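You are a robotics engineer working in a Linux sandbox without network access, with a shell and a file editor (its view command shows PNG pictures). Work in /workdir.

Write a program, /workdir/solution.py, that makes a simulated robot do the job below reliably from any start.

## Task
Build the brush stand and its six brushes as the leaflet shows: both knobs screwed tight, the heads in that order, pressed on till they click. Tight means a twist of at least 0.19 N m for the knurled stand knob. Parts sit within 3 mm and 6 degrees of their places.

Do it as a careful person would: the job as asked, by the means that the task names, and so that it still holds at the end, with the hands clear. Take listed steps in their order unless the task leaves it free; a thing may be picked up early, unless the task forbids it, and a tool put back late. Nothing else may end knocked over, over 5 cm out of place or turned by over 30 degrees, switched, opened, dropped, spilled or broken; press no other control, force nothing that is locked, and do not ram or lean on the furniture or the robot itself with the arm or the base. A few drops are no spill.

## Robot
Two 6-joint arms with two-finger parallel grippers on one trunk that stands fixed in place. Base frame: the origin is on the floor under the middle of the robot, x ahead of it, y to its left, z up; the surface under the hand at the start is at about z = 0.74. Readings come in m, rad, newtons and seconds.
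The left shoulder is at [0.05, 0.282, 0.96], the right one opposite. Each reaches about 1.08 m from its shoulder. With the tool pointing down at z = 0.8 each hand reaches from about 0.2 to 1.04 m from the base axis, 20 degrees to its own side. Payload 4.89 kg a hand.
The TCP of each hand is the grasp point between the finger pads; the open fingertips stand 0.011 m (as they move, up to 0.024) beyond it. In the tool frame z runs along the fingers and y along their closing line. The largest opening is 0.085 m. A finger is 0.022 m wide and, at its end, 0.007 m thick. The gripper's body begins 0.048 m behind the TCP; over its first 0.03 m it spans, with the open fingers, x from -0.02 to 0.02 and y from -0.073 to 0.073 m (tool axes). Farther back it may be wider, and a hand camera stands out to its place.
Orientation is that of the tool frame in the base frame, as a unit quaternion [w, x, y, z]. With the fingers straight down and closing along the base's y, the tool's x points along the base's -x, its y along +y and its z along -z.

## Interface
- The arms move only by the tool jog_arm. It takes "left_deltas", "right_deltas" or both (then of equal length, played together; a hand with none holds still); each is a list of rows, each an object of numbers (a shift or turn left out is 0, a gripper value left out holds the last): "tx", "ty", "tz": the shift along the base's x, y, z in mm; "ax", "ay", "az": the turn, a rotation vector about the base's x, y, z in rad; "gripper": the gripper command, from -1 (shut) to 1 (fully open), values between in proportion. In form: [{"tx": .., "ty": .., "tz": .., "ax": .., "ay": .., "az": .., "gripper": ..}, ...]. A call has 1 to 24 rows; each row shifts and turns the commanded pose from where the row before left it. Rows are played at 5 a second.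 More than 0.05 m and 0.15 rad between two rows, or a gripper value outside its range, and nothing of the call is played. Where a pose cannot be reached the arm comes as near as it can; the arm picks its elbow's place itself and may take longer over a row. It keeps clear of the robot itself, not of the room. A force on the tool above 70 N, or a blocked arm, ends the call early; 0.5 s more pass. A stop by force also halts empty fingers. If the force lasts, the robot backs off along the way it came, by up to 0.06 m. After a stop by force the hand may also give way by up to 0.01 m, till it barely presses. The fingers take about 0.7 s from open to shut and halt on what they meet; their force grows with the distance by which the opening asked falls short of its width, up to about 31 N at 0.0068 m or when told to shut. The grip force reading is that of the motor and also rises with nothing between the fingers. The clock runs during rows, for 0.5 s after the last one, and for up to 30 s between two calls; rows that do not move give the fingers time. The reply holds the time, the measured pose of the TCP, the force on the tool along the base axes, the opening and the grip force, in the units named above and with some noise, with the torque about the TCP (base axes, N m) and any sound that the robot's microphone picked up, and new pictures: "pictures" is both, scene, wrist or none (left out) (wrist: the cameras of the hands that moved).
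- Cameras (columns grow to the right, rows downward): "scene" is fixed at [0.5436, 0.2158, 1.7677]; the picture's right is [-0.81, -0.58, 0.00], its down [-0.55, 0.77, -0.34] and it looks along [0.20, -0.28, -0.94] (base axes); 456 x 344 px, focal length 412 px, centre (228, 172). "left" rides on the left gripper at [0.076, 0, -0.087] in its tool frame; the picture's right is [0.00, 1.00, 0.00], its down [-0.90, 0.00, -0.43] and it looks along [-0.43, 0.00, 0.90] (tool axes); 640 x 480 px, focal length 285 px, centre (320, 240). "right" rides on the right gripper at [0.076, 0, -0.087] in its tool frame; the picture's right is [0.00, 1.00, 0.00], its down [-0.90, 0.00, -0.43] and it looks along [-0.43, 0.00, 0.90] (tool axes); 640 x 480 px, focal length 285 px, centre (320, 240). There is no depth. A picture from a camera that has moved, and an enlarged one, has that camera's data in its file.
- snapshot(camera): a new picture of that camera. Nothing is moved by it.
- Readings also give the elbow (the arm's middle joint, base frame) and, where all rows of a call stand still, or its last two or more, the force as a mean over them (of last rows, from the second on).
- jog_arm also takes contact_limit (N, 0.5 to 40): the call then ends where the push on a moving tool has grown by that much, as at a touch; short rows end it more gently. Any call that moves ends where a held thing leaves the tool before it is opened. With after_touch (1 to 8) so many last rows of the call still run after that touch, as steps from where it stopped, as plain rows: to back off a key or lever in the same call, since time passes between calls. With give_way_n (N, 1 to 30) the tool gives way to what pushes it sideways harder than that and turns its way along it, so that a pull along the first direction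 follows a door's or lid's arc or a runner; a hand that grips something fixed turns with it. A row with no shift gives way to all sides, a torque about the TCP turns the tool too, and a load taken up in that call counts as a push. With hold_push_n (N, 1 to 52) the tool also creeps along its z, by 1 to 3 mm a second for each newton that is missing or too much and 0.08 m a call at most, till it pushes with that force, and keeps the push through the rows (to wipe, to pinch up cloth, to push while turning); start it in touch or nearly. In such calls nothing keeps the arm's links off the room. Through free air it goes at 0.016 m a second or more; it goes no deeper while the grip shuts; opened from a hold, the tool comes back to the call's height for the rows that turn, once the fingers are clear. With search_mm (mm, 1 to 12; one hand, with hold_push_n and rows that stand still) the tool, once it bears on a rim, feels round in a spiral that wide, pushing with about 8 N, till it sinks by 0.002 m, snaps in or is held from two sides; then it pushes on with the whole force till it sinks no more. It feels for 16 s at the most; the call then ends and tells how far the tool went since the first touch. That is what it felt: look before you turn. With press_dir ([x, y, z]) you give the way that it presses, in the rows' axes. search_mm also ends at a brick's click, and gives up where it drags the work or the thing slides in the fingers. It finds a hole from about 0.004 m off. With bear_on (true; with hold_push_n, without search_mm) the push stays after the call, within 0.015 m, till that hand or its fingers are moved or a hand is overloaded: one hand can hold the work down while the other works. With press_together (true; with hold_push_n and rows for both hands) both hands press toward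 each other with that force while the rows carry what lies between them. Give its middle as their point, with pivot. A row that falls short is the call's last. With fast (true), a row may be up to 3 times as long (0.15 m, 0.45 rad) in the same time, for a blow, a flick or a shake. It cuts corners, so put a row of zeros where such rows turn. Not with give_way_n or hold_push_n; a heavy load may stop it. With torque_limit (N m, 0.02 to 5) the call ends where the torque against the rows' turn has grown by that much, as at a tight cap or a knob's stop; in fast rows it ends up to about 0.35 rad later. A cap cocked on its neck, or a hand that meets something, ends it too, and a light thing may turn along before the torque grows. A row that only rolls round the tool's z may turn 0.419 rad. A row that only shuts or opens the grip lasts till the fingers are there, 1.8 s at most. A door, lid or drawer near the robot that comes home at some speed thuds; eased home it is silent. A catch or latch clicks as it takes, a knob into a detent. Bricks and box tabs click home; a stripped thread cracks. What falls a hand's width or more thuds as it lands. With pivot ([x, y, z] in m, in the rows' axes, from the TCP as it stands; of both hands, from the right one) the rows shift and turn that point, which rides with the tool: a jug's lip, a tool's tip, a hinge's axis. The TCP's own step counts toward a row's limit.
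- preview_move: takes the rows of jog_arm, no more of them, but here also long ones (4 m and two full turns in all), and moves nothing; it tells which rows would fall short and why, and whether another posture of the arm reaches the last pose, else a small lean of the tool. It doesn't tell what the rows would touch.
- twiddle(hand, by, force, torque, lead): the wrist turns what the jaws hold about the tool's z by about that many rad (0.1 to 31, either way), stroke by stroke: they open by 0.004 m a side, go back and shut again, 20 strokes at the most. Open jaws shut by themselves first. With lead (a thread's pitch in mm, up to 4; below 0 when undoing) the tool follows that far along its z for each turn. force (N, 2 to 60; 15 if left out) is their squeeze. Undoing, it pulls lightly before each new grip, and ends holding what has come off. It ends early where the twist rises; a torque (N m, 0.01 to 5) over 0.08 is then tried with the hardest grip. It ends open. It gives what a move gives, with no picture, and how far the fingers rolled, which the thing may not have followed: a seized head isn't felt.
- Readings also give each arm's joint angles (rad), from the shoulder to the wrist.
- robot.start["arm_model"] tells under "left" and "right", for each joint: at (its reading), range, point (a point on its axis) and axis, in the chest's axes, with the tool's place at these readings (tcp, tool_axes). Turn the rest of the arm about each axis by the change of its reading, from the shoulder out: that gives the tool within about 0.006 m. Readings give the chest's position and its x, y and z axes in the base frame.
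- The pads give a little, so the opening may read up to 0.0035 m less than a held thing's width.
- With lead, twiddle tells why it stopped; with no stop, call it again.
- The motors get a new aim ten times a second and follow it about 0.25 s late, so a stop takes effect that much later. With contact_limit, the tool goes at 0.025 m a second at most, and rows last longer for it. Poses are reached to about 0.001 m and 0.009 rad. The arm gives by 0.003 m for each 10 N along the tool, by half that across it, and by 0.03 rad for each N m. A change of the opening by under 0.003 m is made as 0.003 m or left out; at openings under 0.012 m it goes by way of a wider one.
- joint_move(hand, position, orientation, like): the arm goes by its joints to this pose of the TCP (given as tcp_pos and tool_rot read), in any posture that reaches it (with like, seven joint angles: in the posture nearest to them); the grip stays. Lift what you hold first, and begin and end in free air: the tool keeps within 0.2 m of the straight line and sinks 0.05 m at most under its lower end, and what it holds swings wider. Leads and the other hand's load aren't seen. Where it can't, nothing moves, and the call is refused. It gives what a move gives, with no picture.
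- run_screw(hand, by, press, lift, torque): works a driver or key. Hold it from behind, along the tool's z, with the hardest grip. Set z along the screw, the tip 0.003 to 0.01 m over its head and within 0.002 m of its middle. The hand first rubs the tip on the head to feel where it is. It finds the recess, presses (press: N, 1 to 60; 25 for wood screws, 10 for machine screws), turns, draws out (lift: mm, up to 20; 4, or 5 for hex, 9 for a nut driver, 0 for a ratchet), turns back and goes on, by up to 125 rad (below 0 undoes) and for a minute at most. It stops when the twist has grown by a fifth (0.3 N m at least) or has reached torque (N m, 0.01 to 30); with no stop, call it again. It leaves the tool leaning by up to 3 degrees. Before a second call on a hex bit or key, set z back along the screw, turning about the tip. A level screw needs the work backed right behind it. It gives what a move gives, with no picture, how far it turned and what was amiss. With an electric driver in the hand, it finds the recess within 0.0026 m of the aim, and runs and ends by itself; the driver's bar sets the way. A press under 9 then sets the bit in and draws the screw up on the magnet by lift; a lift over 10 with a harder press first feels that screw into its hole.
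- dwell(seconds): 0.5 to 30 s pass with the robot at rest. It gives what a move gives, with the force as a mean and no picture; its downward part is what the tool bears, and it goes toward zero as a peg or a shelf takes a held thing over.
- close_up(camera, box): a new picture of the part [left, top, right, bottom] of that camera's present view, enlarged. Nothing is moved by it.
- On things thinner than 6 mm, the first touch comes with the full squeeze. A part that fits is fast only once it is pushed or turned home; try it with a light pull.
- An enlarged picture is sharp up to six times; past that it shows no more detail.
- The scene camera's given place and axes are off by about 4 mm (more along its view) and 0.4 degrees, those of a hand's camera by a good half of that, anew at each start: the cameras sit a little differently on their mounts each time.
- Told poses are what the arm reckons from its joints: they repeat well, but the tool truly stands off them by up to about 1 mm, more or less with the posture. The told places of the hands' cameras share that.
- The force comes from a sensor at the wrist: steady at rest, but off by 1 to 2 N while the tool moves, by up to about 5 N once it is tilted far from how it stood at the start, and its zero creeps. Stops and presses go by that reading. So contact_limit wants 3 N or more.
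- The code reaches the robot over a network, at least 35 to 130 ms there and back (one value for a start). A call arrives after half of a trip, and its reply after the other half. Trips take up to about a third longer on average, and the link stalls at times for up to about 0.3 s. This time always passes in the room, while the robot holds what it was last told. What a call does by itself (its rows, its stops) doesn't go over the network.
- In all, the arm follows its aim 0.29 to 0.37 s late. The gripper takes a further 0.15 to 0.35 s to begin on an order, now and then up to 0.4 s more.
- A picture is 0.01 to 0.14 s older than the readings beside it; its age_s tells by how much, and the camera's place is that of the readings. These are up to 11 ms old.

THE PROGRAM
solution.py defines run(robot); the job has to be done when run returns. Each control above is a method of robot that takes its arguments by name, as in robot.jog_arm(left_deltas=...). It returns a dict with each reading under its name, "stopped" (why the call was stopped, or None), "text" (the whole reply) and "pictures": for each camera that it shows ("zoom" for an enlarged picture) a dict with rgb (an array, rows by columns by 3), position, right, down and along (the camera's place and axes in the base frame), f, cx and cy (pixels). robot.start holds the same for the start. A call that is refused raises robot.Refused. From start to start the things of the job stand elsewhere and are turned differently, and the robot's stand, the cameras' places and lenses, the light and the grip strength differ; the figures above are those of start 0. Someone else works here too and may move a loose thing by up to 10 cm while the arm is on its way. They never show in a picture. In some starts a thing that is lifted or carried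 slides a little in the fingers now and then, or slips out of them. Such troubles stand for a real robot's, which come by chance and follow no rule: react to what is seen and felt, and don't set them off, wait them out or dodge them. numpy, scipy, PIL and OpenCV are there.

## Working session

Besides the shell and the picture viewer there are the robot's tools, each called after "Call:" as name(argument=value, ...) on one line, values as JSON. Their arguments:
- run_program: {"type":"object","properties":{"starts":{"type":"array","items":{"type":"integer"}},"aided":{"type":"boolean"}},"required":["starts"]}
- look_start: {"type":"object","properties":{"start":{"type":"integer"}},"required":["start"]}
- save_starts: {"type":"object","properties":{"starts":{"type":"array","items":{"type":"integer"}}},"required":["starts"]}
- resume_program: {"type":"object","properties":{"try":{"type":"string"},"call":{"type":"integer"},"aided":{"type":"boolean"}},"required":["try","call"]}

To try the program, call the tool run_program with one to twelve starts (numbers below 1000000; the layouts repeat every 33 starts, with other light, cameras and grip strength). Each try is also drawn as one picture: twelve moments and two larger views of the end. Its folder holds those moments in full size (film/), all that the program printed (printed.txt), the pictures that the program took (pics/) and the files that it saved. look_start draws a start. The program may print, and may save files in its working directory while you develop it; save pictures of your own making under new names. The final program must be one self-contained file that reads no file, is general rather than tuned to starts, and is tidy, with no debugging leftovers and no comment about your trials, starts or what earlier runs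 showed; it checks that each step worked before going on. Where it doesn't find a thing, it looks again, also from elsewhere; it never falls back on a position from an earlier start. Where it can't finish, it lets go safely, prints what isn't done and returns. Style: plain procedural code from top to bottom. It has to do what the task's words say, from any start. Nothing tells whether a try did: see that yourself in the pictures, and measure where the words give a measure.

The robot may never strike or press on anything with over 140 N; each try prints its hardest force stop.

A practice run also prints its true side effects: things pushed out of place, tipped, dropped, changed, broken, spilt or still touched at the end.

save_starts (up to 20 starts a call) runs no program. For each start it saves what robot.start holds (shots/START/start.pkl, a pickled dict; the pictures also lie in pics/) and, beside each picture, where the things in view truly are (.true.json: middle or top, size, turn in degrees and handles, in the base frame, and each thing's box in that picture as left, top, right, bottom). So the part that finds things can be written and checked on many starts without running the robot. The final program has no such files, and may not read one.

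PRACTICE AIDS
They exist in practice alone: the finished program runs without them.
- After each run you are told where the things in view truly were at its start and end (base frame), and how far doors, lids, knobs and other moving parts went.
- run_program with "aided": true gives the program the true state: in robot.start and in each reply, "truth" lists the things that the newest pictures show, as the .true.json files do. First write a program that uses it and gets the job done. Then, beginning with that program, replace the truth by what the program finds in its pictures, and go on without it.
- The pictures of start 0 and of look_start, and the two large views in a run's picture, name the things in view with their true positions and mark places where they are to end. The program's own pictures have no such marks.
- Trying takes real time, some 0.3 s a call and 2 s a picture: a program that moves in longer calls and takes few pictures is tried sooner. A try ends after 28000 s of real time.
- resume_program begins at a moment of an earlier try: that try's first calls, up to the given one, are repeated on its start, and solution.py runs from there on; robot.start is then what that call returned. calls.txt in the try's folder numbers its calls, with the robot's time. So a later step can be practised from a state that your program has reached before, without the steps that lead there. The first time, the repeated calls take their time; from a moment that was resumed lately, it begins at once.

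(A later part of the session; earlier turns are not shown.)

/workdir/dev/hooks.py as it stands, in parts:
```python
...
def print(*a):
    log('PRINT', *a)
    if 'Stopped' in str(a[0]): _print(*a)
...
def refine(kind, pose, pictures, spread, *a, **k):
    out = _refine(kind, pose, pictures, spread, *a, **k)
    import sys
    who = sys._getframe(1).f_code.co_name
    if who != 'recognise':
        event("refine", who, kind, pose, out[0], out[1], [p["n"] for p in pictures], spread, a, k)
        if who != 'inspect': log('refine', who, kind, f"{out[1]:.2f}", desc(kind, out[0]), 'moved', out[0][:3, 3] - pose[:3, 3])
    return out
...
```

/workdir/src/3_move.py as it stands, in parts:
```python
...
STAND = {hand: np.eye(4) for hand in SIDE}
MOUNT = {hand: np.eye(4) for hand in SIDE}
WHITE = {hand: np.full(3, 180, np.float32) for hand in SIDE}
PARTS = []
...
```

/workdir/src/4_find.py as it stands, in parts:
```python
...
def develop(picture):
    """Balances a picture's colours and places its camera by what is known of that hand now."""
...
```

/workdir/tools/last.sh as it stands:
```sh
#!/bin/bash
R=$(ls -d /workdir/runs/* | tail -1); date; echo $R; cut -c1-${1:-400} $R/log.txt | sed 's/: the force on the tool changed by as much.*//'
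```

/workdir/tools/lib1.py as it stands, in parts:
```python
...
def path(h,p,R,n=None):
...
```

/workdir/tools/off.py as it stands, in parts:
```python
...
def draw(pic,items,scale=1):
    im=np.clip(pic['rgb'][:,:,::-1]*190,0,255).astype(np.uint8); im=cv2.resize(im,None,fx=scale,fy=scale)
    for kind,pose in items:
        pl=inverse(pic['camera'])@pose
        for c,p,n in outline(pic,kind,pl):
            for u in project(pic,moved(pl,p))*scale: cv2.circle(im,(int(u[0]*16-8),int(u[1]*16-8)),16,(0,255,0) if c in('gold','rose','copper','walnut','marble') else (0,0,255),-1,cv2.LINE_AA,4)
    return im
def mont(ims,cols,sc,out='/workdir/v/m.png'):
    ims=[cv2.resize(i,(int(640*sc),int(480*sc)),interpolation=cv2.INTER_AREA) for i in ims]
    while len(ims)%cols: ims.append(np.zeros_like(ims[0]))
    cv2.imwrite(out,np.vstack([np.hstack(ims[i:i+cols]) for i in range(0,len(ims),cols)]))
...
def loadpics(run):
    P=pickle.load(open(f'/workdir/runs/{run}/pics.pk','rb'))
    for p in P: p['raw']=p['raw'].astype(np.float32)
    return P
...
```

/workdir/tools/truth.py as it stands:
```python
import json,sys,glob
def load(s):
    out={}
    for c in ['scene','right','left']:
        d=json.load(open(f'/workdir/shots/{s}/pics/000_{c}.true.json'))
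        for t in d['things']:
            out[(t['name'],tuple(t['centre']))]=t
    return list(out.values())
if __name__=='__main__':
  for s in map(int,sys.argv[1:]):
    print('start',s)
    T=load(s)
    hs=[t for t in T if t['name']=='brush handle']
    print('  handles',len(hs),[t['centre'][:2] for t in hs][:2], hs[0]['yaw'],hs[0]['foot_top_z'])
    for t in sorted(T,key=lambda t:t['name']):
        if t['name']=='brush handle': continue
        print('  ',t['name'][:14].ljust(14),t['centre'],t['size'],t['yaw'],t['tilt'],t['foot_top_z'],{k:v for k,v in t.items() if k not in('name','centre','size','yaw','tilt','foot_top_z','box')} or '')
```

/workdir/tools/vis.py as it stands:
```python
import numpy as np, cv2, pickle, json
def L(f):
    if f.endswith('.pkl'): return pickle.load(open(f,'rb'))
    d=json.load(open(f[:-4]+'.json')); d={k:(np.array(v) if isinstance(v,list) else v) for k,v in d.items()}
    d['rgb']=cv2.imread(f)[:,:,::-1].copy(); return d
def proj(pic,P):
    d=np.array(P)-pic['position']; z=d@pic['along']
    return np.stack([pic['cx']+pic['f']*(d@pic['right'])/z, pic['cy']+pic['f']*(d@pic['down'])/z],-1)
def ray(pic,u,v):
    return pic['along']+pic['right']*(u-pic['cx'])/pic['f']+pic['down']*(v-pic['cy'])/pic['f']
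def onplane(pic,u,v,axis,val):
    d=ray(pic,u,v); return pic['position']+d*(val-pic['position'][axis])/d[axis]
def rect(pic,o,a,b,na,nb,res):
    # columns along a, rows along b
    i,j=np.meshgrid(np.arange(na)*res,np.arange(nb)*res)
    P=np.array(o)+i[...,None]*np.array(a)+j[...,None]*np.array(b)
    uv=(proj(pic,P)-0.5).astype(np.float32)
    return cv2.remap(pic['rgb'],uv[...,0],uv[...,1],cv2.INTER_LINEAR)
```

```bash
cd /workdir && tools/last.sh 220
```

```text
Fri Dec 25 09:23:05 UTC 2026
/workdir/runs/025_start26
  19     28  calibrate -> left True [815.9  -0.1 778.1] -0.4 [-0.2 -1.2  1.3] [189.1 198.3 201.8] 
  68     84  calibrate -> right True [815.9  -0.1 778.2] -0.0 [-1.   1.2 -1.9] [168.5 173.3 176.1] 
 103    111   part blending head 0.90 [-184.6   -4.8  -12.6] h-34 l83.4
 103    111   part knob 1.00 [ 120.5 -243.9  -20. ] h138 l1.3
 103    111   part powder head 0.96 [-178.4  279.2  -13.3] h6 l80.5
 103    111   part blusher head 0.94 [172.6 410.4 -30.9] h-38 l82.4
 103    111   part concealer head 0.96 [ -69.7 -147.8  -11.6] h-116 l87.6
 103    111   part knob 0.96 [-125.9 -269.3  -19.8] h-92 l1.5
 103    111   part highlighter head 0.80 [ -26.8 -218.9  -12.2] h3 l85.6
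 103    111   part buffing head 0.79 [ 126.9 -389.8  -30.7] h98 l82.9
 103    111 fit post y155 ======
 107    125  inspect -> right post True 0.93 [  69.9 -252.   -19.8] h-91 l0.3 
 107    125  plan_fitting -> ['right'] right cost0.2 tcp[-8.8  0.  50.8] tilt45 held15.8 w30 
 109    129   refine take post 0.97 [  69.1 -252.1  -19.5] h-8 l0.9 moved [-0.8 -0.1  0.3]
 113    136  take -> post open16.1 tool[  60.8 -252.6   76.6] z[ 70.9   1.5 -70.5] y[ -1.1 100.    1.1] 
 115    139  refine look_at_grip post 0.91 [ -0.9 155.6  17.2] h8 l1.7 moved [-0.4 -0.5 -0.8]
 115    139  refine look_at_grip post 0.93 [ -1.1 155.6  17.2] h5 l3.4 moved [-0.7 -0.5 -0.8]
 119    145  press -> [  0.9 155.4   0.2] h173 l0.5 F[-2.1 -1.6  9.4] open16.1 
 121    146  refine look_at_grip post 0.96 [ -0.5 155.4   0.1] h0 l1.8 moved [-0.9 -0.1 -0.8]
 121    146  refine look_at_grip post 0.97 [ -1.9 155.4  -0.1] h1 l3.8 moved [-2.3 -0.1 -0.9]
 124    151  press -> [ -0.2 156.6  -0. ] h-134 l0.3 F[-3.4 -2.2  9.8] open16.1 
 126    152  refine look_at_grip post 0.97 [ -0.8 157.    0.5] h-40 l0.4 moved [-0.5  0.2 -0.1]
 126    152  refine look_at_grip post 0.94 [ -3.4 157.    0. ] h-2 l5.8 moved [-3.1  0.2 -0.6]
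 129    156  press -> [ -1.6 155.3 -10.1] h48 l0.3 F[-1.9 -1.4  3.1] open16.1 
 135    166  inspect -> right post True 0.86 [  0.2 155.5  -9.6] h-31 l0.3 
 135    166 fit -> True 
 135    166 fit post y-155 ======
 139    174  inspect -> right post True 0.91 [  69.6 -307.9  -19.7] h-55 l0.4 
 139    174  plan_fitting -> ['right'] right cost0.2 tcp[-6. -0. 48.] tilt45 held15.8 w30 
 141    176   refine take post 0.96 [  68.8 -308.1  -19.5] h-1 l1.2 moved [-0.8 -0.2  0.2]
 145    183  take -> post open16.1 tool[  62.9 -308.4   73.6] z[ 70.6   1.7 -70.8] y[ -1.5 100.    0.9] 
 147    185  refine look_at_grip post 0.92 [   0.7 -155.1   18.5] h9 l1.8 moved [-0.5 -0.2  0.5]
 147    185  refine look_at_grip post 0.94 [   1.2 -155.2   18.1] h5 l3.4 moved [-0.  -0.3  0. ]
 151    191  press -> [   1.  -154.8    0.3] h174 l0.5 F[-2.6 -1.7 10.1] open16.1 
 153    192  refine look_at_grip post 0.95 [   0.3 -154.6    2. ] h3 l0.8 moved [-0.5  0.3 -0. ]
 153    192  refine look_at_grip post 0.96 [  -1.4 -154.7    0.8] h2 l2.0 moved [-2.1  0.3 -1.2]
 157    198  press -> [   1.  -154.4    0.2] h165 l0.7 F[-2.2 -3.8 10.5] open16.1 
 159    199  refine look_at_grip post 0.97 [   0.4 -154.1    0.2] h-44 l0.3 moved [-0.2 -0.3 -1.1]
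 159    199  refine look_at_grip post 0.96 [  -2.1 -154.1   -0.3] h-2 l5.7 moved [-2.7 -0.3 -1.6]
 163    205  press -> [  -1.1 -154.8  -10.4] h114 l0.3 F[-1.9 -1.7  9.2] open16.1 
 169    214  inspect -> right post True 0.90 [  -0.1 -154.6   -9.8] h-45 l0.3 
 169    214 fit -> True 
 169    214 fit rail y0 ======
 173    222  inspect -> right rail True 0.62 [104.7  -0.1  -9.9] yaw-2.4 z[11.2 -0.8] 
 173    222  plan_fitting -> ['right'] right cost1.2 tcp[ -0.  -10.7  16.7] tilt40 held36.0 w50 
 177    229   inspect -> right post True 0.87 [  0.  155.4  -9.5] h-29 l0.3 
 181    236   inspect -> right post True 0.90 [  -0.2 -154.6   -9.9] h-43 l0.5 
 181    236  sighted -> [ 0.3  0.1 45. ] yaw0.1 z[0. 0.] 
 183    240   refine take rail 0.50 [104.9  -0.1  -9.8] yaw-1.1 z[ 9.6 -0.8] moved [ 0.1 -0.   0.1]
 187    247  take -> rail open36.1 tool[105.4 -10.7  51.9] z[ -0.8  64.6 -76.3] y[-100.    -0.1    1. ] 
 189    250  refine look_at_grip rail 0.51 [-0.5 -0.  81.4] yaw-2.8 z[1.7 6. ] moved [-0.3  0.  -0.1]
 189    250  refine look_at_grip rail 0.52 [-0.5 -0.  81.4] yaw-2.8 z[1.7 6. ] moved [-0.3  0.  -0.1]
 195    260  press -> [ 0.9  0.5 44.9] yaw-1.8 z[-1.  -0.3] F[-1.5 -0.8  5.4] open36.1 
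 201    269  inspect -> right rail True 0.54 [ 1.4  0.6 45. ] yaw0.6 z[-2.7  0.4] 
 201    269 fit -> True 
 201    269 fit knob y-155 ======
 205    277  inspect -> right knob True 1.00 [-125.6 -270.3  -20.8] h0 l0.0 
 205    277  plan_fitting -> ['right'] right cost0.2 tcp[ 0.  0. 31.] tiltnan held25.5 w40 
 209    284   inspect -> right stud True 0.94 [   0.2 -154.5   53.5] h72 l0.1 
 209    284  sighted -> [   0.2 -154.4   53. ] h0 l0.0 
 211    288   refine take knob 0.94 [-125.7 -270.1  -20.6] h-30 l0.2 moved [-0.2  0.3  0.2]
 215    295  take -> knob open25.5 tool[-124.5 -270.    54.3] z[  -0.4    0.4 -100. ] y[-4.8 99.9  0.4] 
 217    297  refine look_at_grip knob 0.86 [  -2.6 -153.9   79. ] h-165 l0.1 moved [-2.3  0.3 -1.9]
 217    297  refine look_at_grip knob 0.87 [  -1.6 -153.9   77.5] h-178 l0.9 moved [-1.2  0.3 -3.4]
 220    302  press -> [   0.7 -155.2   61.8] h73 l0.4 F[-0.5 -1.   4.7] open25.5 
 222    303  refine look_at_grip knob 0.78 [   0.5 -155.4   66.2] h92 l0.3 moved [-0.1 -0.3 -0.1]
 222    303  refine look_at_grip knob 0.78 [   0.8 -155.4   66. ] h163 l1.0 moved [ 0.1 -0.3 -0.3]
 226    309  press -> [   0.  -153.1   62. ] h140 l0.5 F[-0.2 -5.1  6.2] open25.5 
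 228    310  refine look_at_grip knob 0.75 [   0.  -153.3   64.8] h138 l0.4 moved [ 0.1 -0.1 -0.1]
 228    310  refine look_at_grip knob 0.77 [   0.3 -153.3   64.6] h166 l1.1 moved [ 0.3 -0.1 -0.3]
 232    315  press -> [  -1.1 -153.    61.9] h-83 l0.4 F[ 0.4 -3.2  6.6] open25.5 
 234    316  refine look_at_grip knob 0.79 [  -1.2 -153.3   65.4] h-94 l0.5 moved [ 0.1 -0.  -0.1]
 234    316  refine look_at_grip knob 0.80 [  -1.  -153.3   65. ] h-104 l0.5 moved [ 0.4 -0.  -0.5]
 238    322  press -> [  -0.4 -154.7   62.1] h-71 l0.6 F[-0.9  2.   6.1] open25.5 
 240    323  refine look_at_grip knob 0.81 [  -0.4 -154.9   65.3] h-76 l0.5 moved [-0.1 -0.  -0.2]
 240    323  refine look_at_grip knob 0.82 [  -0.1 -154.9   64.8] h-75 l0.6 moved [ 0.3 -0.  -0.7]
 244    328  press -> [   0.4 -155.9   62.2] h61 l0.0 F[-1.1  2.5  6.1] open25.5 
 246    329  refine look_at_grip knob 0.79 [   0.2 -155.8   65.1] h-165 l0.3 moved [-0.   0.2 -0.1]
 246    329  refine look_at_grip knob 0.77 [   0.5 -155.8   65. ] h-178 l2.2 moved [ 0.2  0.1 -0.2]
 250    335  press -> [   1.9 -155.5   62. ] h115 l0.4 F[-0.5 -0.6  6.3] open25.5 
 252    336  refine look_at_grip knob 0.77 [   2.  -155.6   66.1] h148 l0.5 moved [ 0.1 -0.1  0. ]
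 252    336  refine look_at_grip knob 0.79 [   2.2 -155.5   66.1] h171 l1.5 moved [ 0.3 -0.  -0. ]
 256    342  press -> [   1.3 -154.2   62.1] h74 l0.6 F[-0.8 -2.8  6.7] open25.5 
 258    343  refine look_at_grip knob 0.80 [   1.2 -153.9   65.7] h81 l0.8 moved [-0.  -0.  -0.1]
 258    343  refine look_at_grip knob 0.79 [   1.3 -153.9   65.6] h127 l1.0 moved [ 0.1 -0.  -0.2]
 262    348  press -> [   0.5 -151.6   62.5] h133 l0.3 F[-0.6 -4.9  6.5] open25.5 
 264    349  refine look_at_grip knob 0.78 [   0.2 -151.8   65.6] h146 l0.4 moved [-0.2 -0.1 -0.2]
 264    349  refine look_at_grip knob 0.78 [   0.4 -151.8   65.4] h165 l0.8 moved [ 0.  -0.1 -0.4]
 268    355  press -> [  -1.3 -151.8   62.2] h-44 l0.5 F[-1.  -3.2  6.9] open25.5 
 270    356  refine look_at_grip knob 0.78 [  -0.7 -151.9   66. ] h-66 l0.7 moved [ 0.6 -0.   0.1]
 270    356  refine look_at_grip knob 0.77 [  -0.3 -151.9   65.3] h-38 l1.0 moved [ 0.9  0.  -0.5]
 274    361  press -> [  -2.6 -153.6   62.3] h-85 l0.5 F[-0.6  1.7  6.4] open25.5 
 276    362  refine look_at_grip knob 0.79 [  -3.  -153.4   65.9] h-103 l0.5 moved [-0.1 -0.  -0.3]
 276    362  refine look_at_grip knob 0.77 [  -2.7 -153.4   65.3] h-78 l0.5 moved [ 0.2 -0.  -0.9]
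 280    368  press -> [  -1.8 -155.4   62.3] h-154 l0.4 F[-0.3  2.7  5.9] open25.5 
 282    369  refine look_at_grip knob 0.77 [  -2.  -155.3   65. ] h-141 l0.3 moved [-0.2  0.2 -0.3]
 282    369  refine look_at_grip knob 0.79 [  -1.6 -155.3   64.3] h-25 l0.4 moved [ 0.2  0.2 -1. ]
 286    375  press -> [  -0.8 -156.6   62.2] h24 l0.1 F[-0.7  2.6  4.9] open25.5 
 288    376  refine look_at_grip knob 0.78 [  -1.  -156.6   65.2] h50 l0.2 moved [ 0.2  0.1 -0. ]
 288    376  refine look_at_grip knob 0.79 [  -0.7 -156.5   64.8] h165 l0.5 moved [ 0.5  0.2 -0.4]
 292    381  press -> [   0.9 -157.8   62.4] h-98 l0.1 F[-0.8  2.1  5.2] open25.5 
 294    382  refine look_at_grip knob 0.83 [   0.6 -157.8   65.8] h-90 l0.2 moved [-0.3  0.1 -0.2]
 294    382  refine look_at_grip knob 0.83 [   0.7 -157.8   65.6] h-82 l0.2 moved [-0.1  0.1 -0.5]
 297    387  press -> [   2.  -156.9   62. ] h90 l0.6 F[-1.3  1.2  6.8] open25.5 
 299    388  refine look_at_grip knob 0.86 [   1.9 -157.3   65.6] h110 l0.5 moved [-0.1 -0.1 -0.1]
 299    388  refine look_at_grip knob 0.85 [   2.  -157.3   65.6] h150 l0.8 moved [-0.  -0.1 -0.2]
 303    394  press -> [   3.7 -155.6   62.1] h103 l0.7 F[-0.4 -2.   6.9] open25.5 
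 305    395  refine look_at_grip knob 0.80 [   3.3 -155.4   65.4] h109 l0.8 moved [-0.1  0.2 -0.1]
 305    395  refine look_at_grip knob 0.79 [   3.3 -155.4   65.5] h130 l1.0 moved [-0.1  0.2 -0. ]
 308    399  press -> [   3.9 -153.4   62.4] h-38 l0.3 F[-1.2 -3.5  6.1] open25.5 
 310    400  refine look_at_grip knob 0.78 [   3.2 -153.6   65.9] h-66 l0.4 moved [-0.  -0.2 -0. ]
 310    400  refine look_at_grip knob 0.79 [   3.3 -153.7   65.8] h-24 l1.0 moved [ 0.  -0.3 -0.2]
 314    406  press -> [   2.1 -152.3   62.2] h58 l0.3 F[-1.  -3.7  6.4] open25.5 
 316    407  refine look_at_grip knob 0.79 [   1.2 -152.3   65.8] h60 l0.3 moved [ 0.1 -0.1  0. ]
 316    407  refine look_at_grip knob 0.79 [   1.3 -152.3   65.6] h39 l0.5 moved [ 0.2 -0.1 -0.2]
 320    412  press -> [   0.8 -150.    62.6] h150 l0.3 F[-0.9 -3.8  6.5] open25.5 
 322    413  refine look_at_grip knob 0.77 [   0.3 -150.4   66.2] h168 l0.4 moved [-0.1 -0.4 -0.2]
 322    413  refine look_at_grip knob 0.78 [   0.7 -150.4   65.8] h176 l1.1 moved [ 0.2 -0.4 -0.7]
 326    419  press -> [  -1.6 -150.5   62.7] h-98 l0.2 F[-0.7 -3.2  7.2] open25.5 
 328    420  refine look_at_grip knob 0.87 [  -1.6 -150.3   66.5] h-89 l0.3 moved [ 0.2  0.1 -0.2]
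 328    420  refine look_at_grip knob 0.87 [  -1.1 -150.3   65.3] h-13 l1.3 moved [ 0.8  0.1 -1.4]
 332    425  press -> [  -2.7 -151.3   62. ] h-105 l0.4 F[0.  0.4 5.5] open25.5 
 334    426  refine look_at_grip knob 0.76 [  -2.2 -151.7   65.6] h-93 l0.7 moved [ 0.5 -0.1  0.1]
 334    426  refine look_at_grip knob 0.79 [  -1.9 -151.6   64.8] h-34 l1.2 moved [ 0.9 -0.1 -0.8]
 338    432  press -> [  -3.7 -153.7   62.5] h-157 l0.3 F[0.  1.9 5.8] open25.5 
 340    433  refine look_at_grip knob 0.72 [  -3.8 -153.8   65.5] h-81 l0.2 moved [ 0.1  0.1 -0.2]
 340    433  refine look_at_grip knob 0.74 [  -3.4 -153.8   64.5] h-10 l1.1 moved [ 0.6  0.1 -1.3]
 344    439  press -> [  -3.7 -156.    62.4] h-63 l0.1 F[-0.4  2.1  6.7] open25.5 
 346    440  refine look_at_grip knob 0.76 [  -4.2 -155.4   65.1] h-96 l0.2 moved [-0.1  0.5 -0.2]
 346    440  refine look_at_grip knob 0.77 [  -3.8 -155.5   64.3] h-73 l0.2 moved [ 0.4  0.4 -1. ]
 350    445  press -> [  -2.1 -157.3   62.5] h100 l0.1 F[-0.4  2.6  6.6] open25.5 
 352    446  refine look_at_grip knob 0.84 [  -2.3 -157.2   65.5] h-150 l0.1 moved [ 0.1  0.1 -0.2]
 352    446  refine look_at_grip knob 0.85 [  -2.1 -157.2   64.8] h-1 l1.3 moved [ 0.4  0.1 -0.9]
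 355    451  press -> [  -1.1 -157.7   62.3] h-168 l0.2 F[-0.4  2.5  7.1] open25.5 
 357    452  refine look_at_grip knob 0.81 [  -1.7 -157.8   64.9] h-48 l0.1 moved [-0.1  0.1 -0.2]
 357    452  refine look_at_grip knob 0.81 [  -1.4 -157.8   64.1] h-4 l1.7 moved [ 0.2  0.1 -1. ]
 360    456  press -> [   0.3 -158.5   62.4] h69 l0.3 F[-1.3  2.6  5.7] open25.5 
 362    457  refine look_at_grip knob 0.84 [  -0.1 -158.4   66.3] h65 l0.2 moved [-0.3  0.3 -0.3]
 362    457  refine look_at_grip knob 0.84 [   0.2 -158.5   65.8] h31 l0.3 moved [-0.   0.3 -0.8]
 366    463  press -> [   2.5 -158.6   62. ] h82 l0.5 F[-0.9  1.6  5.3] open25.5 
 368    464  refine look_at_grip knob 0.85 [   2.4 -158.8   65.9] h27 l0.3 moved [-0.1 -0.1 -0. ]
 368    464  refine look_at_grip knob 0.84 [   2.3 -158.8   65.8] h8 l1.1 moved [-0.2 -0.1 -0.1]
 372    469  press -> [   3.6 -157.2   62.1] h95 l0.6 F[-0.8 -0.4  5.1] open25.5 
 374    470  refine look_at_grip knob 0.88 [   3.4 -157.3   65.9] h78 l0.6 moved [-0.2  0.1  0. ]
 374    470  refine look_at_grip knob 0.88 [   3.3 -157.3   66. ] h56 l0.7 moved [-0.3  0.1  0.2]
 378    476  press -> [   4.5 -154.4   62.3] h64 l0.3 F[-0.9 -3.1  7.2] open25.5 
 380    477  refine look_at_grip knob 0.79 [   4.1 -154.8   65.5] h68 l0.3 moved [-0.2 -0.3 -0.1]
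 380    477  refine look_at_grip knob 0.77 [   4.1 -154.8   65.6] h126 l0.3 moved [-0.2 -0.3  0. ]
 383    482  press -> [   4.3 -153.3   62.5] h-30 l0.1 F[-1.  -3.2  7.1] open25.5 
 385    483  refine look_at_grip knob 0.79 [   3.9 -154.3   65.7] h-32 l0.6 moved [-0.2 -0.6 -0.1]
 385    483  refine look_at_grip knob 0.78 [   3.9 -154.2   65.5] h-10 l1.7 moved [-0.3 -0.6 -0.3]
 389    488  press -> [   4.1 -151.7   62.8] h110 l0.3 F[-0.5 -3.5  5.6] open25.5 
 391    489  refine look_at_grip knob 0.77 [   3.1 -151.7   66. ] h144 l0.5 moved [-0.4 -0.3 -0.3]
 391    489  refine look_at_grip knob 0.78 [   3.4 -151.7   65.8] h170 l1.7 moved [-0.2 -0.2 -0.5]
 392    491  STOP jog_arm stopped in row 2 (right hand): the held thing left the tool; the commanded pose is now the measured one | 
 392    491 PRINT Setback: the right hand did not get where it was sent (stopped in row 2 (right hand): the held thing left the tool; the commanded pose is now the measured one)
 392    491 recover 
 392    491  search knob [   1.7 -149.3   66.6]
 490    608    part blending head 0.90 [-184.6   -4.8  -12.6] h-34 l83.4
 490    608    part knob 1.00 [ 120.5 -243.9  -20. ] h138 l1.3
 490    608    part powder head 0.96 [-178.4  279.2  -13.3] h6 l80.5
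 490    608    part blusher head 0.94 [172.6 410.4 -30.9] h-38 l82.4
 490    608    part concealer head 0.96 [ -69.7 -147.8  -11.6] h-116 l87.6
 490    608    part highlighter head 0.85 [ -26.9 -219.2  -12.7] h3 l84.2
 490    608    part buffing head 0.91 [ 120.9 -384.2  -13.6] h99 l79.6
 490    608 fit knob y-155 ======
 496    622  inspect -> right knob True 1.00 [ 120.  -244.   -20.5] h0 l0.0 
 496    622  plan_fitting -> ['right'] right cost0.3 tcp[ 0. -0. 31.] tilt0 held25.5 w40 
 500    630   inspect -> right stud False 0.00 [   0. -155.   53.] h0 l0.0 
 502    635   refine take knob 0.92 [ 120.  -243.9  -20.3] h-28 l0.1 moved [0.  0.1 0.1]
 506    642  take -> knob open25.5 tool[ 120.2 -244.7   54.9] z[  -0.     0.4 -100. ] y[-7.8 99.7  0.4] 
 508    644  refine look_at_grip knob 0.67 [  -0.1 -154.5   81.6] h-180 l0.1 moved [ 0.2 -0.3  0.5]
 508    644  refine look_at_grip knob 0.69 [  -0.8 -154.5   82.8] h179 l1.4 moved [-0.5 -0.3  1.6]
 509    646 PRINT Setback: the right hand did not get where it was sent (None)
 509    646 recover 
 510    647  set_down knob
 514    655  set_down -> [-166.  -210.1  -20.7] h0 l0.0 
 514    655 fit knob y-155 ======
 518    661  inspect -> right knob True 1.00 [-163.7 -210.1  -20.7] h0 l0.0 
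 518    661  plan_fitting -> ['right'] right cost0.2 tcp[ 0.  0. 31.] tiltnan held25.5 w40 
 522    668   inspect -> right stud False 0.00 [   0. -155.   53.] h0 l0.0 
 524    673   refine take knob 0.96 [-164.2 -209.7  -20.5] h-43 l0.2 moved [-0.5  0.4  0.2]
 528    680  take -> knob open25.5 tool[-163.7 -210.5   55. ] z[   0.2    0.4 -100. ] y[-3.4 99.9  0.4] 
 530    682  refine look_at_grip knob 0.65 [  -3.  -155.5   80.8] h7 l1.0 moved [-1.8 -0.1 -0.4]
 530    682  refine look_at_grip knob 0.69 [  -4.5 -155.6   82.3] h2 l4.0 moved [-3.2 -0.1  1.1]
 534    688  press -> [   1.6 -154.7   57.7] h174 l0.1 F[-0.7 -1.3  5.4] open25.5 
 535    710   STOP twiddle the grip shut on nothing | time_s: 710.5
 536    713   STOP twiddle the jaws are shut, and hold nothing | time_s: 712.7
 536    713  screw_tight -> False tool[   5.8 -154.8   84.7] z[   1.4    0.3 -100. ] y[-64.3  76.6  -0.7] 
 542    724  inspect -> right knob False 0.00 [   0. -155.   53.] h0 l0.0 
 542    724 PRINT Setback: the knob does not sit as it should
 542    724 recover 
 542    724 fit knob y-155 ======
 546    729  inspect -> right knob False 0.06 [   0. -155.   53.] h0 l0.0 
 546    729  search knob [   0. -155.   62.]
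 552    733    part blending head 0.90 [-184.6   -4.8  -12.6] h-34 l83.4
 552    733    part powder head 0.96 [-178.4  279.2  -13.3] h6 l80.5
 552    733    part blusher head 0.94 [172.6 410.4 -30.9] h-38 l82.4
 552    733    part highlighter head 0.85 [ -26.9 -219.2  -12.7] h3 l84.2
 552    733    part buffing head 0.91 [ 120.9 -384.2  -13.6] h99 l79.6
 552    733    part knob 0.76 [ -77.2 -108.9   -7.4] h14 l88.2
 552    733    part concealer head 0.97 [ -94.9 -142.2  -12.1] h-108 l86.1
 552    733 PRINT Setback: the knob was not where it had been
 552    733 recover 
 552    733 fit knob y-155 ======
 552    733  plan_fitting -> ['left', 'right'] None 
 556    742  inspect -> right knob True 0.94 [ -77.4 -109.1   -7.6] h15 l86.1 
 556    742  plan_fitting -> ['right'] None 
 556    742  plan_fitting -> ['left'] None 
 556    742  get_at knob
 556    742   plan_shifting -> knob ['left', 'right'] left cost1.6 tcp[-13.1  -0.   -4.1] tilt135 held25.5 w40 
 561    756   inspect -> left knob True 0.92 [ -77.5 -109.1   -7.5] h14 l85.5 
 561    756   plan_shifting -> knob ['left'] left cost1.6 tcp[-13.1   0.   -4.1] tilt135 held25.5 w40 
 563    760    refine take knob 0.84 [ -78.1 -109.3   -7.3] h14 l85.5 moved [-0.7 -0.2  0.2]
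 567    767   take -> knob open26.0 tool[ -80.9 -109.8   50. ] z[ 73.8  17.8 -65.1] y[-23.6  97.2  -0.1] 
 567    767   set_down knob
 567    767 PRINT Setback: there is no place to put the knob down
 567    767 recover 
 568    770  set_down knob
 568    770 PRINT Setback: there is no place to put the knob down
 568    770 recover 
 569    771  set_down knob
 569    771 PRINT Setback: there is no place to put the knob down
 569    771 recover 
 570    773  set_down knob
 570    773 PRINT Setback: there is no place to put the knob down
 570    773 recover 
 571    774  set_down knob
 571    774 PRINT Setback: there is no place to put the knob down
 571    774 recover 
 572    775  set_down knob
 572    775 PRINT Setback: there is no place to put the knob down
 572    775 PRINT Stopped: there is no place to put the knob down. Not done: knob, knob, handle, handle, handle, handle, handle, handle, powder head, blusher head, buffing head, highlighter head, blending head, concealer
 573    781 HEARD heard: thud, thud, thud
 573    781 END
```

View /workdir/runs/025_start26/film.png

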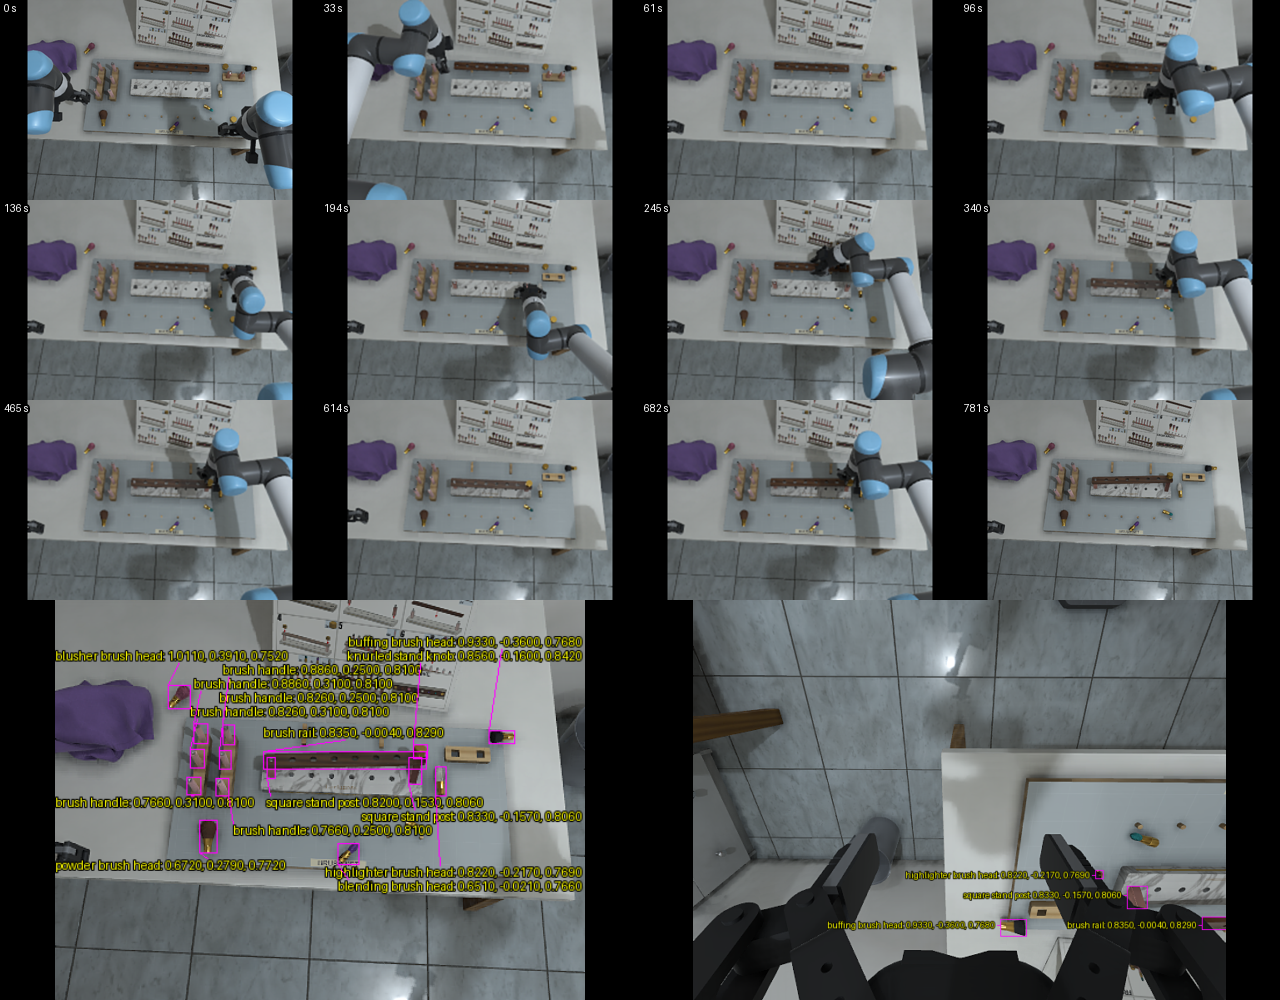

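```bash
cd /workdir && cat > tools/ev.py <<'E'
import sys,glob,pickle,os
exec(open('/workdir/tools/off.py').read())
def events(run):
    f=open(f'/workdir/runs/{run}/events.pk','rb'); out=[]
    while True:
        try: out.append(pickle.load(f))
        except Exception: return out
class Run:
    def __init__(s,run):
        if not os.path.exists(f'/workdir/runs/{run}'): run=os.path.basename(sorted(glob.glob(f'/workdir/runs/{run}*'))[-1])
        s.run=run; s.E=events(run); s.meta={e[1]:e for e in s.E if e[0]=='pic'}; s.ref=[e for e in s.E if e[0]=='refine']; s.use()
        s.files=sorted(glob.glob(f'/workdir/runs/{run}/pics/*.png'))
    def use(s):
        c=[e for e in s.E if e[0]=='cal'][-1]; STAND.update(c[1]); MOUNT.update(c[2]); WHITE.update(c[3])
    def pic(s,n):
        f=[f for f in s.files if int(os.path.basename(f).split('_')[0])==n]
        p=dict(s.meta[n][2]); p['raw']=cv2.imread(f[0])[:,:,::-1].astype(np.float32); p['n']=n; p['tool']=s.meta[n][3]; return develop(p)
    def state(s,n):
        e=[e for e in s.E if e[0]=='state' and e[1]<=n][-1]; P,S,M,W,H,c=pickle.loads(e[2]); PARTS[:]=P; return e[1:2]+e[3:]
    def show(s,n,which=-1,before=False):
        p=s.pic(n); R=[e for e in s.ref if n in e[6]]
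        items=[(R[which][2],R[which][3 if before else 4])] if R else []
        im=draw(p,items); cv2.putText(im,f"{n} {R[which][1][:7]} {R[which][5]:.2f}" if R else str(n),(5,25),0,0.8,(0,0,255),2); return im
if __name__=='__main__':
    r=Run(sys.argv[1]); ims=[]
    for a in sys.argv[4:]:
        n,*m=a.split(':'); m=m[0] if m else ''
        ims.append(cv2.cvtColor(r.pic(int(n))['raw'].astype(np.uint8),cv2.COLOR_RGB2BGR) if m=='r' else r.show(int(n),int(m.strip('b') or -1),m.endswith('b')))
    mont(ims,int(sys.argv[2]),float(sys.argv[3]))
E
python3 tools/ev.py 025_start26 3 0.75 211 217:0b 217:0 222:0 115:0 189:0; ls runs/025_start26/pics | sed -n '100,106p'
```

```text
086_zoom.png
087_zoom.json
087_zoom.png
088_zoom.json
088_zoom.png
090_zoom.json
090_zoom.pngTraceback (most recent call last):
  File "/workdir/tools/ev.py", line 28, in <module>
    ims.append(cv2.cvtColor(r.pic(int(n))['raw'].astype(np.uint8),cv2.COLOR_RGB2BGR) if m=='r' else r.show(int(n),int(m.strip('b') or -1),m.endswith('b')))
                                                                                                    ~~~~~~^^^^^^^^^^^^^^^^^^^^^^^^^^^^^^^^^^^^^^^^^^^^^^^^
  File "/workdir/tools/ev.py", line 21, in show
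    p=s.pic(n); R=[e for e in s.ref if n in e[6]]
  File "/workdir/tools/ev.py", line 17, in pic
    p=dict(s.meta[n][2]); p['raw']=cv2.imread(f[0])[:,:,::-1].astype(np.float32); p['n']=n; p['tool']=s.meta[n][3]; return develop(p)
                                              ~^^^
IndexError: list index out of range
```

View /workdir/v/m.png

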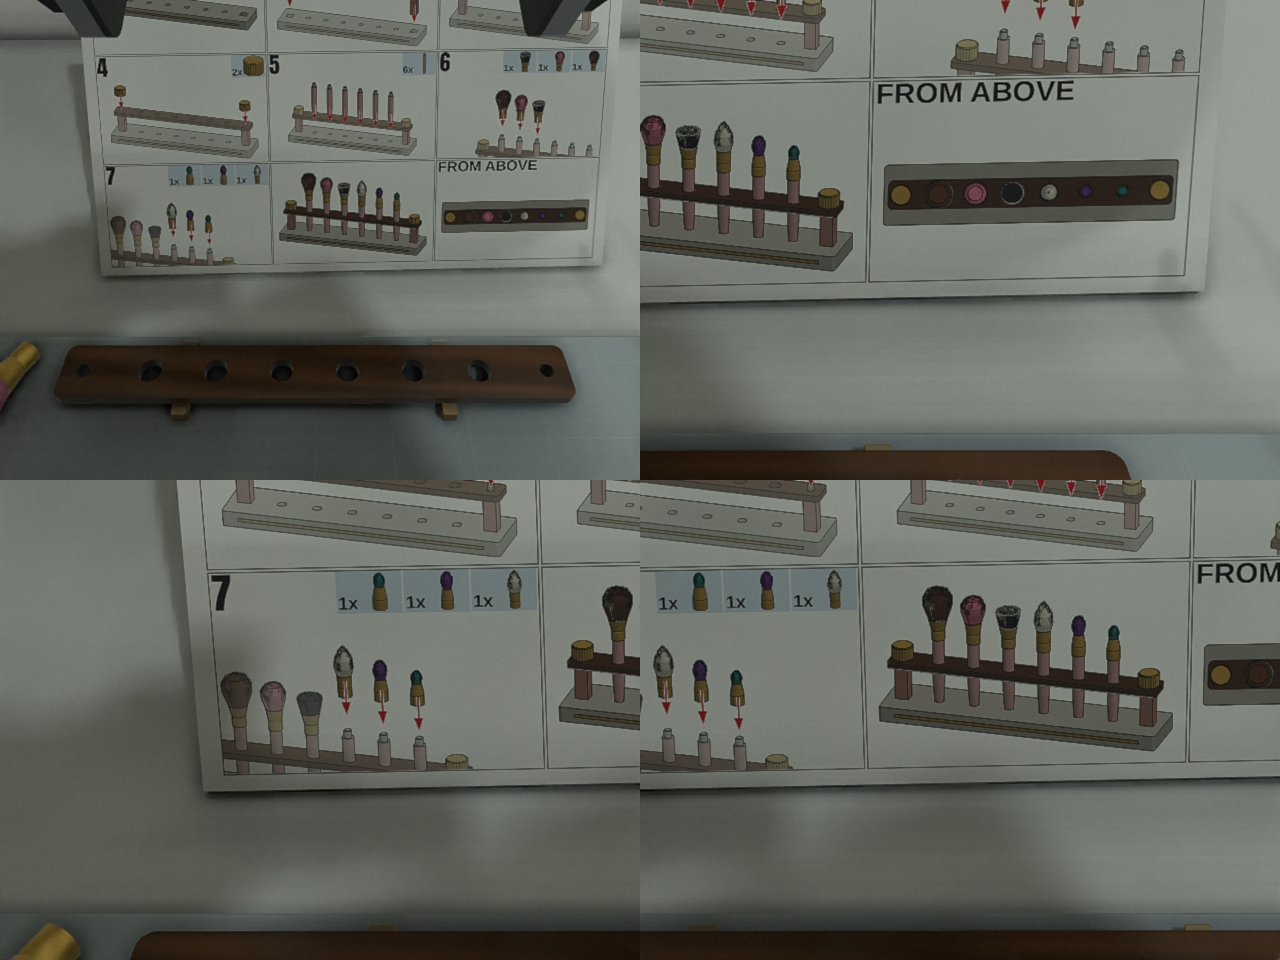

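```bash
cd /workdir && ls runs/025_start26/pics/*.png | sed 's/.*\///' | tr '\n' ' ' | cut -c1-1800
```

```text
000_left.png 000_right.png 000_scene.png 003_left.png 006_zoom.png 009_zoom.png 011_zoom.png 014_zoom.png 016_zoom.png 019_zoom.png 021_zoom.png 024_zoom.png 026_left.png 027_zoom.png 028_zoom.png 029_zoom.png 030_zoom.png 032_zoom.png 033_zoom.png 034_zoom.png 035_zoom.png 036_zoom.png 037_zoom.png 038_zoom.png 039_zoom.png 042_left.png 043_zoom.png 044_zoom.png 045_zoom.png 046_zoom.png 047_zoom.png 048_zoom.png 049_zoom.png 050_zoom.png 051_zoom.png 054_left.png 055_zoom.png 058_left.png 060_left.png 064_zoom.png 067_zoom.png 069_zoom.png 072_zoom.png 074_zoom.png 077_zoom.png 079_zoom.png 082_zoom.png 084_right.png 085_zoom.png 086_zoom.png 087_zoom.png 088_zoom.png 090_zoom.png 091_zoom.png 094_right.png 095_zoom.png 096_zoom.png 097_zoom.png 099_right.png 100_zoom.png 101_zoom.png 102_zoom.png 104_zoom.png 106_right.png 107_zoom.png 108_zoom.png 109_zoom.png 110_zoom.png 111_zoom.png 113_zoom.png 115_right.png 116_zoom.png 117_zoom.png 118_zoom.png 119_zoom.png 121_zoom.png 122_zoom.png 125_zoom.png 127_zoom.png 130_zoom.png 137_zoom.png 144_zoom.png 150_zoom.png 158_zoom.png 160_zoom.png 162_zoom.png 165_zoom.png 167_zoom.png 174_zoom.png 180_zoom.png 187_zoom.png 196_zoom.png 198_zoom.png 201_zoom.png 203_zoom.png 205_zoom.png 207_zoom.png 210_zoom.png 212_zoom.png 214_zoom.png 221_zoom.png 232_zoom.png 234_zoom.png 237_zoom.png 239_zoom.png 241_zoom.png 243_zoom.png 246_zoom.png 252_zoom.png 257_zoom.png 264_zoom.png 270_zoom.png 277_zoom.png 283_zoom.png 289_zoom.png 296_zoom.png 302_zoom.png 308_zoom.png 315_zoom.png 321_zoom.png 327_zoom.png 334_zoom.png 339_zoom.png 345_zoom.png 351_zoom.png 357_zoom.png 363_zoom.png 370_zoom.png 376_zoom.png 382_zoom.png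 388_zoom.png 395_zoom.png 400_zoom.png 405_zoom.png 411_zoom.png 418_zoom.png 424_zoom.png 429_zoom.png
```

```bash
cd /workdir && python3 - <<'E'
s=open('tools/ev.py').read()
s=s.replace("s.files=sorted(glob.glob(f'/workdir/runs/{run}/pics/*.png'))","fs=sorted((f for f in glob.glob(f'/workdir/runs/{run}/pics/*.png') if not os.path.basename(f).startswith('000')),key=lambda f:int(os.path.basename(f).split('_')[0])); s.files=dict(zip(sorted(s.meta)[::-1],fs[::-1])); assert len(fs)>=len(s.meta),(len(fs),len(s.meta))")
s=s.replace("        f=[f for f in s.files if int(os.path.basename(f).split('_')[0])==n]\n","        f=[s.files[n]]\n")
open('tools/ev.py','w').write(s)
E
rm v/m.png; python3 tools/ev.py 025_start26 3 0.75 211 217:0b 217:0 222:0 115:0 189:0
```

```text
(no output)
```

View /workdir/v/m.png

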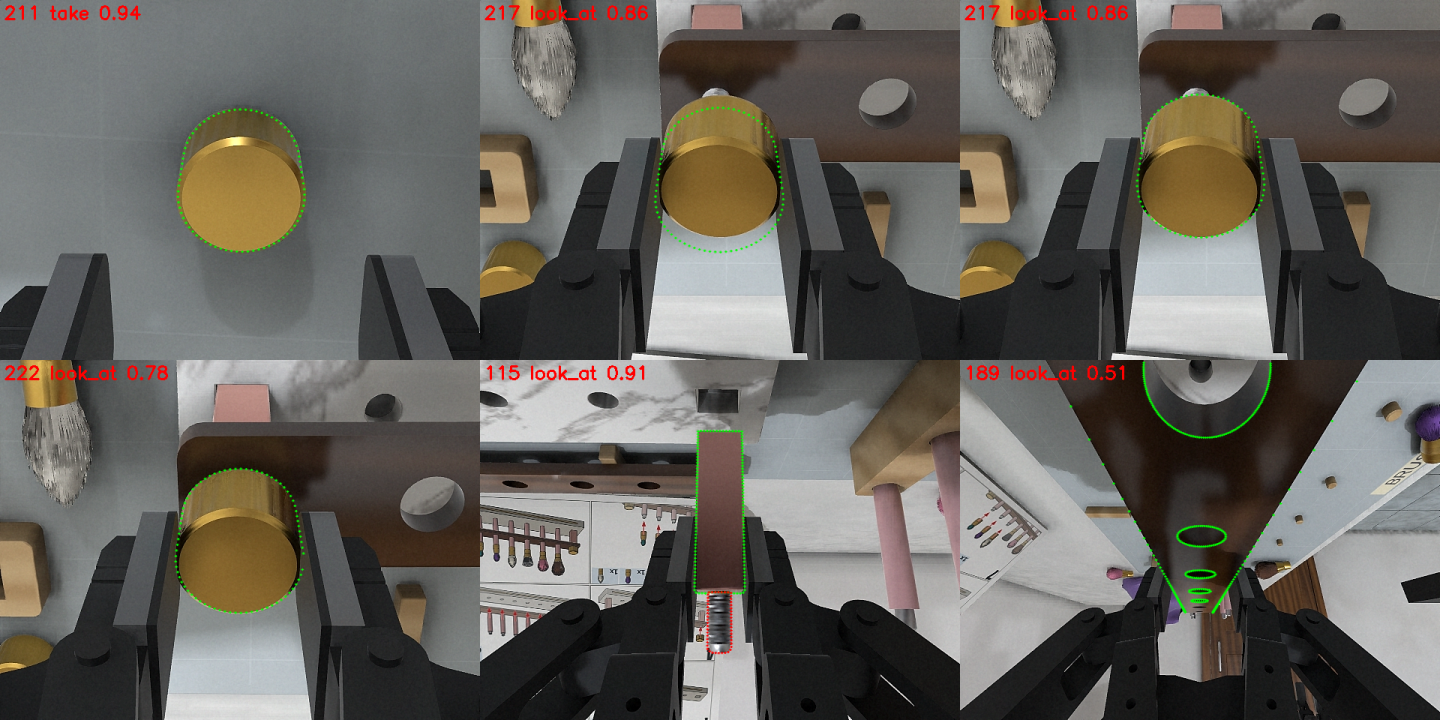

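```bash
cd /workdir && cat > /tmp/a.py <<'E'
exec(open('/workdir/tools/ev.py').read().split("if __name__")[0])
r=Run('025_start26')
for n in (217,508,530):
    e=[e for e in r.ref if n in e[6]][0]; p=r.pic(n)
    for sp in ([0.4,0.3,8,.004,.02,.004],[5,0.3,8,.004,.004,.004]):
        q,s=refine('knob',e[3],[p],sp,span=14); print(n,sp[0],q[:3,3]-e[3][:3,3],round(s,2))
print([ (e[6],e[2]) for e in r.ref if e[1]=='inspect' and e[6][0]<210])
E
python3 /tmp/a.py;  python3 tools/ev.py 025_start26 3 0.75 105 107 109 171 173 199
```

```text
217 0.4 [-0.48  0.26 -4.63] 0.89
217 5 [-1.44  0.27 -3.19] 0.87
508 0.4 [-0.17 -0.28  1.  ] 0.68
508 5 [-0.67 -0.31  1.67] 0.69
530 0.4 [-0.51 -0.04 -1.6 ] 0.63
530 5 [-3.3  -0.14  1.94] 0.68
[([105, 107], 'knob'), ([105, 107], 'post'), ([133, 135], 'post'), ([137, 139], 'post'), ([167, 169], 'post'), ([171, 173], 'rail'), ([175, 177], 'post'), ([179, 181], 'post'), ([199, 201], 'rail'), ([203, 205], 'knob'), ([203, 205], 'knob'), ([203, 205], 'knob'), ([207, 209], 'stud')]
```

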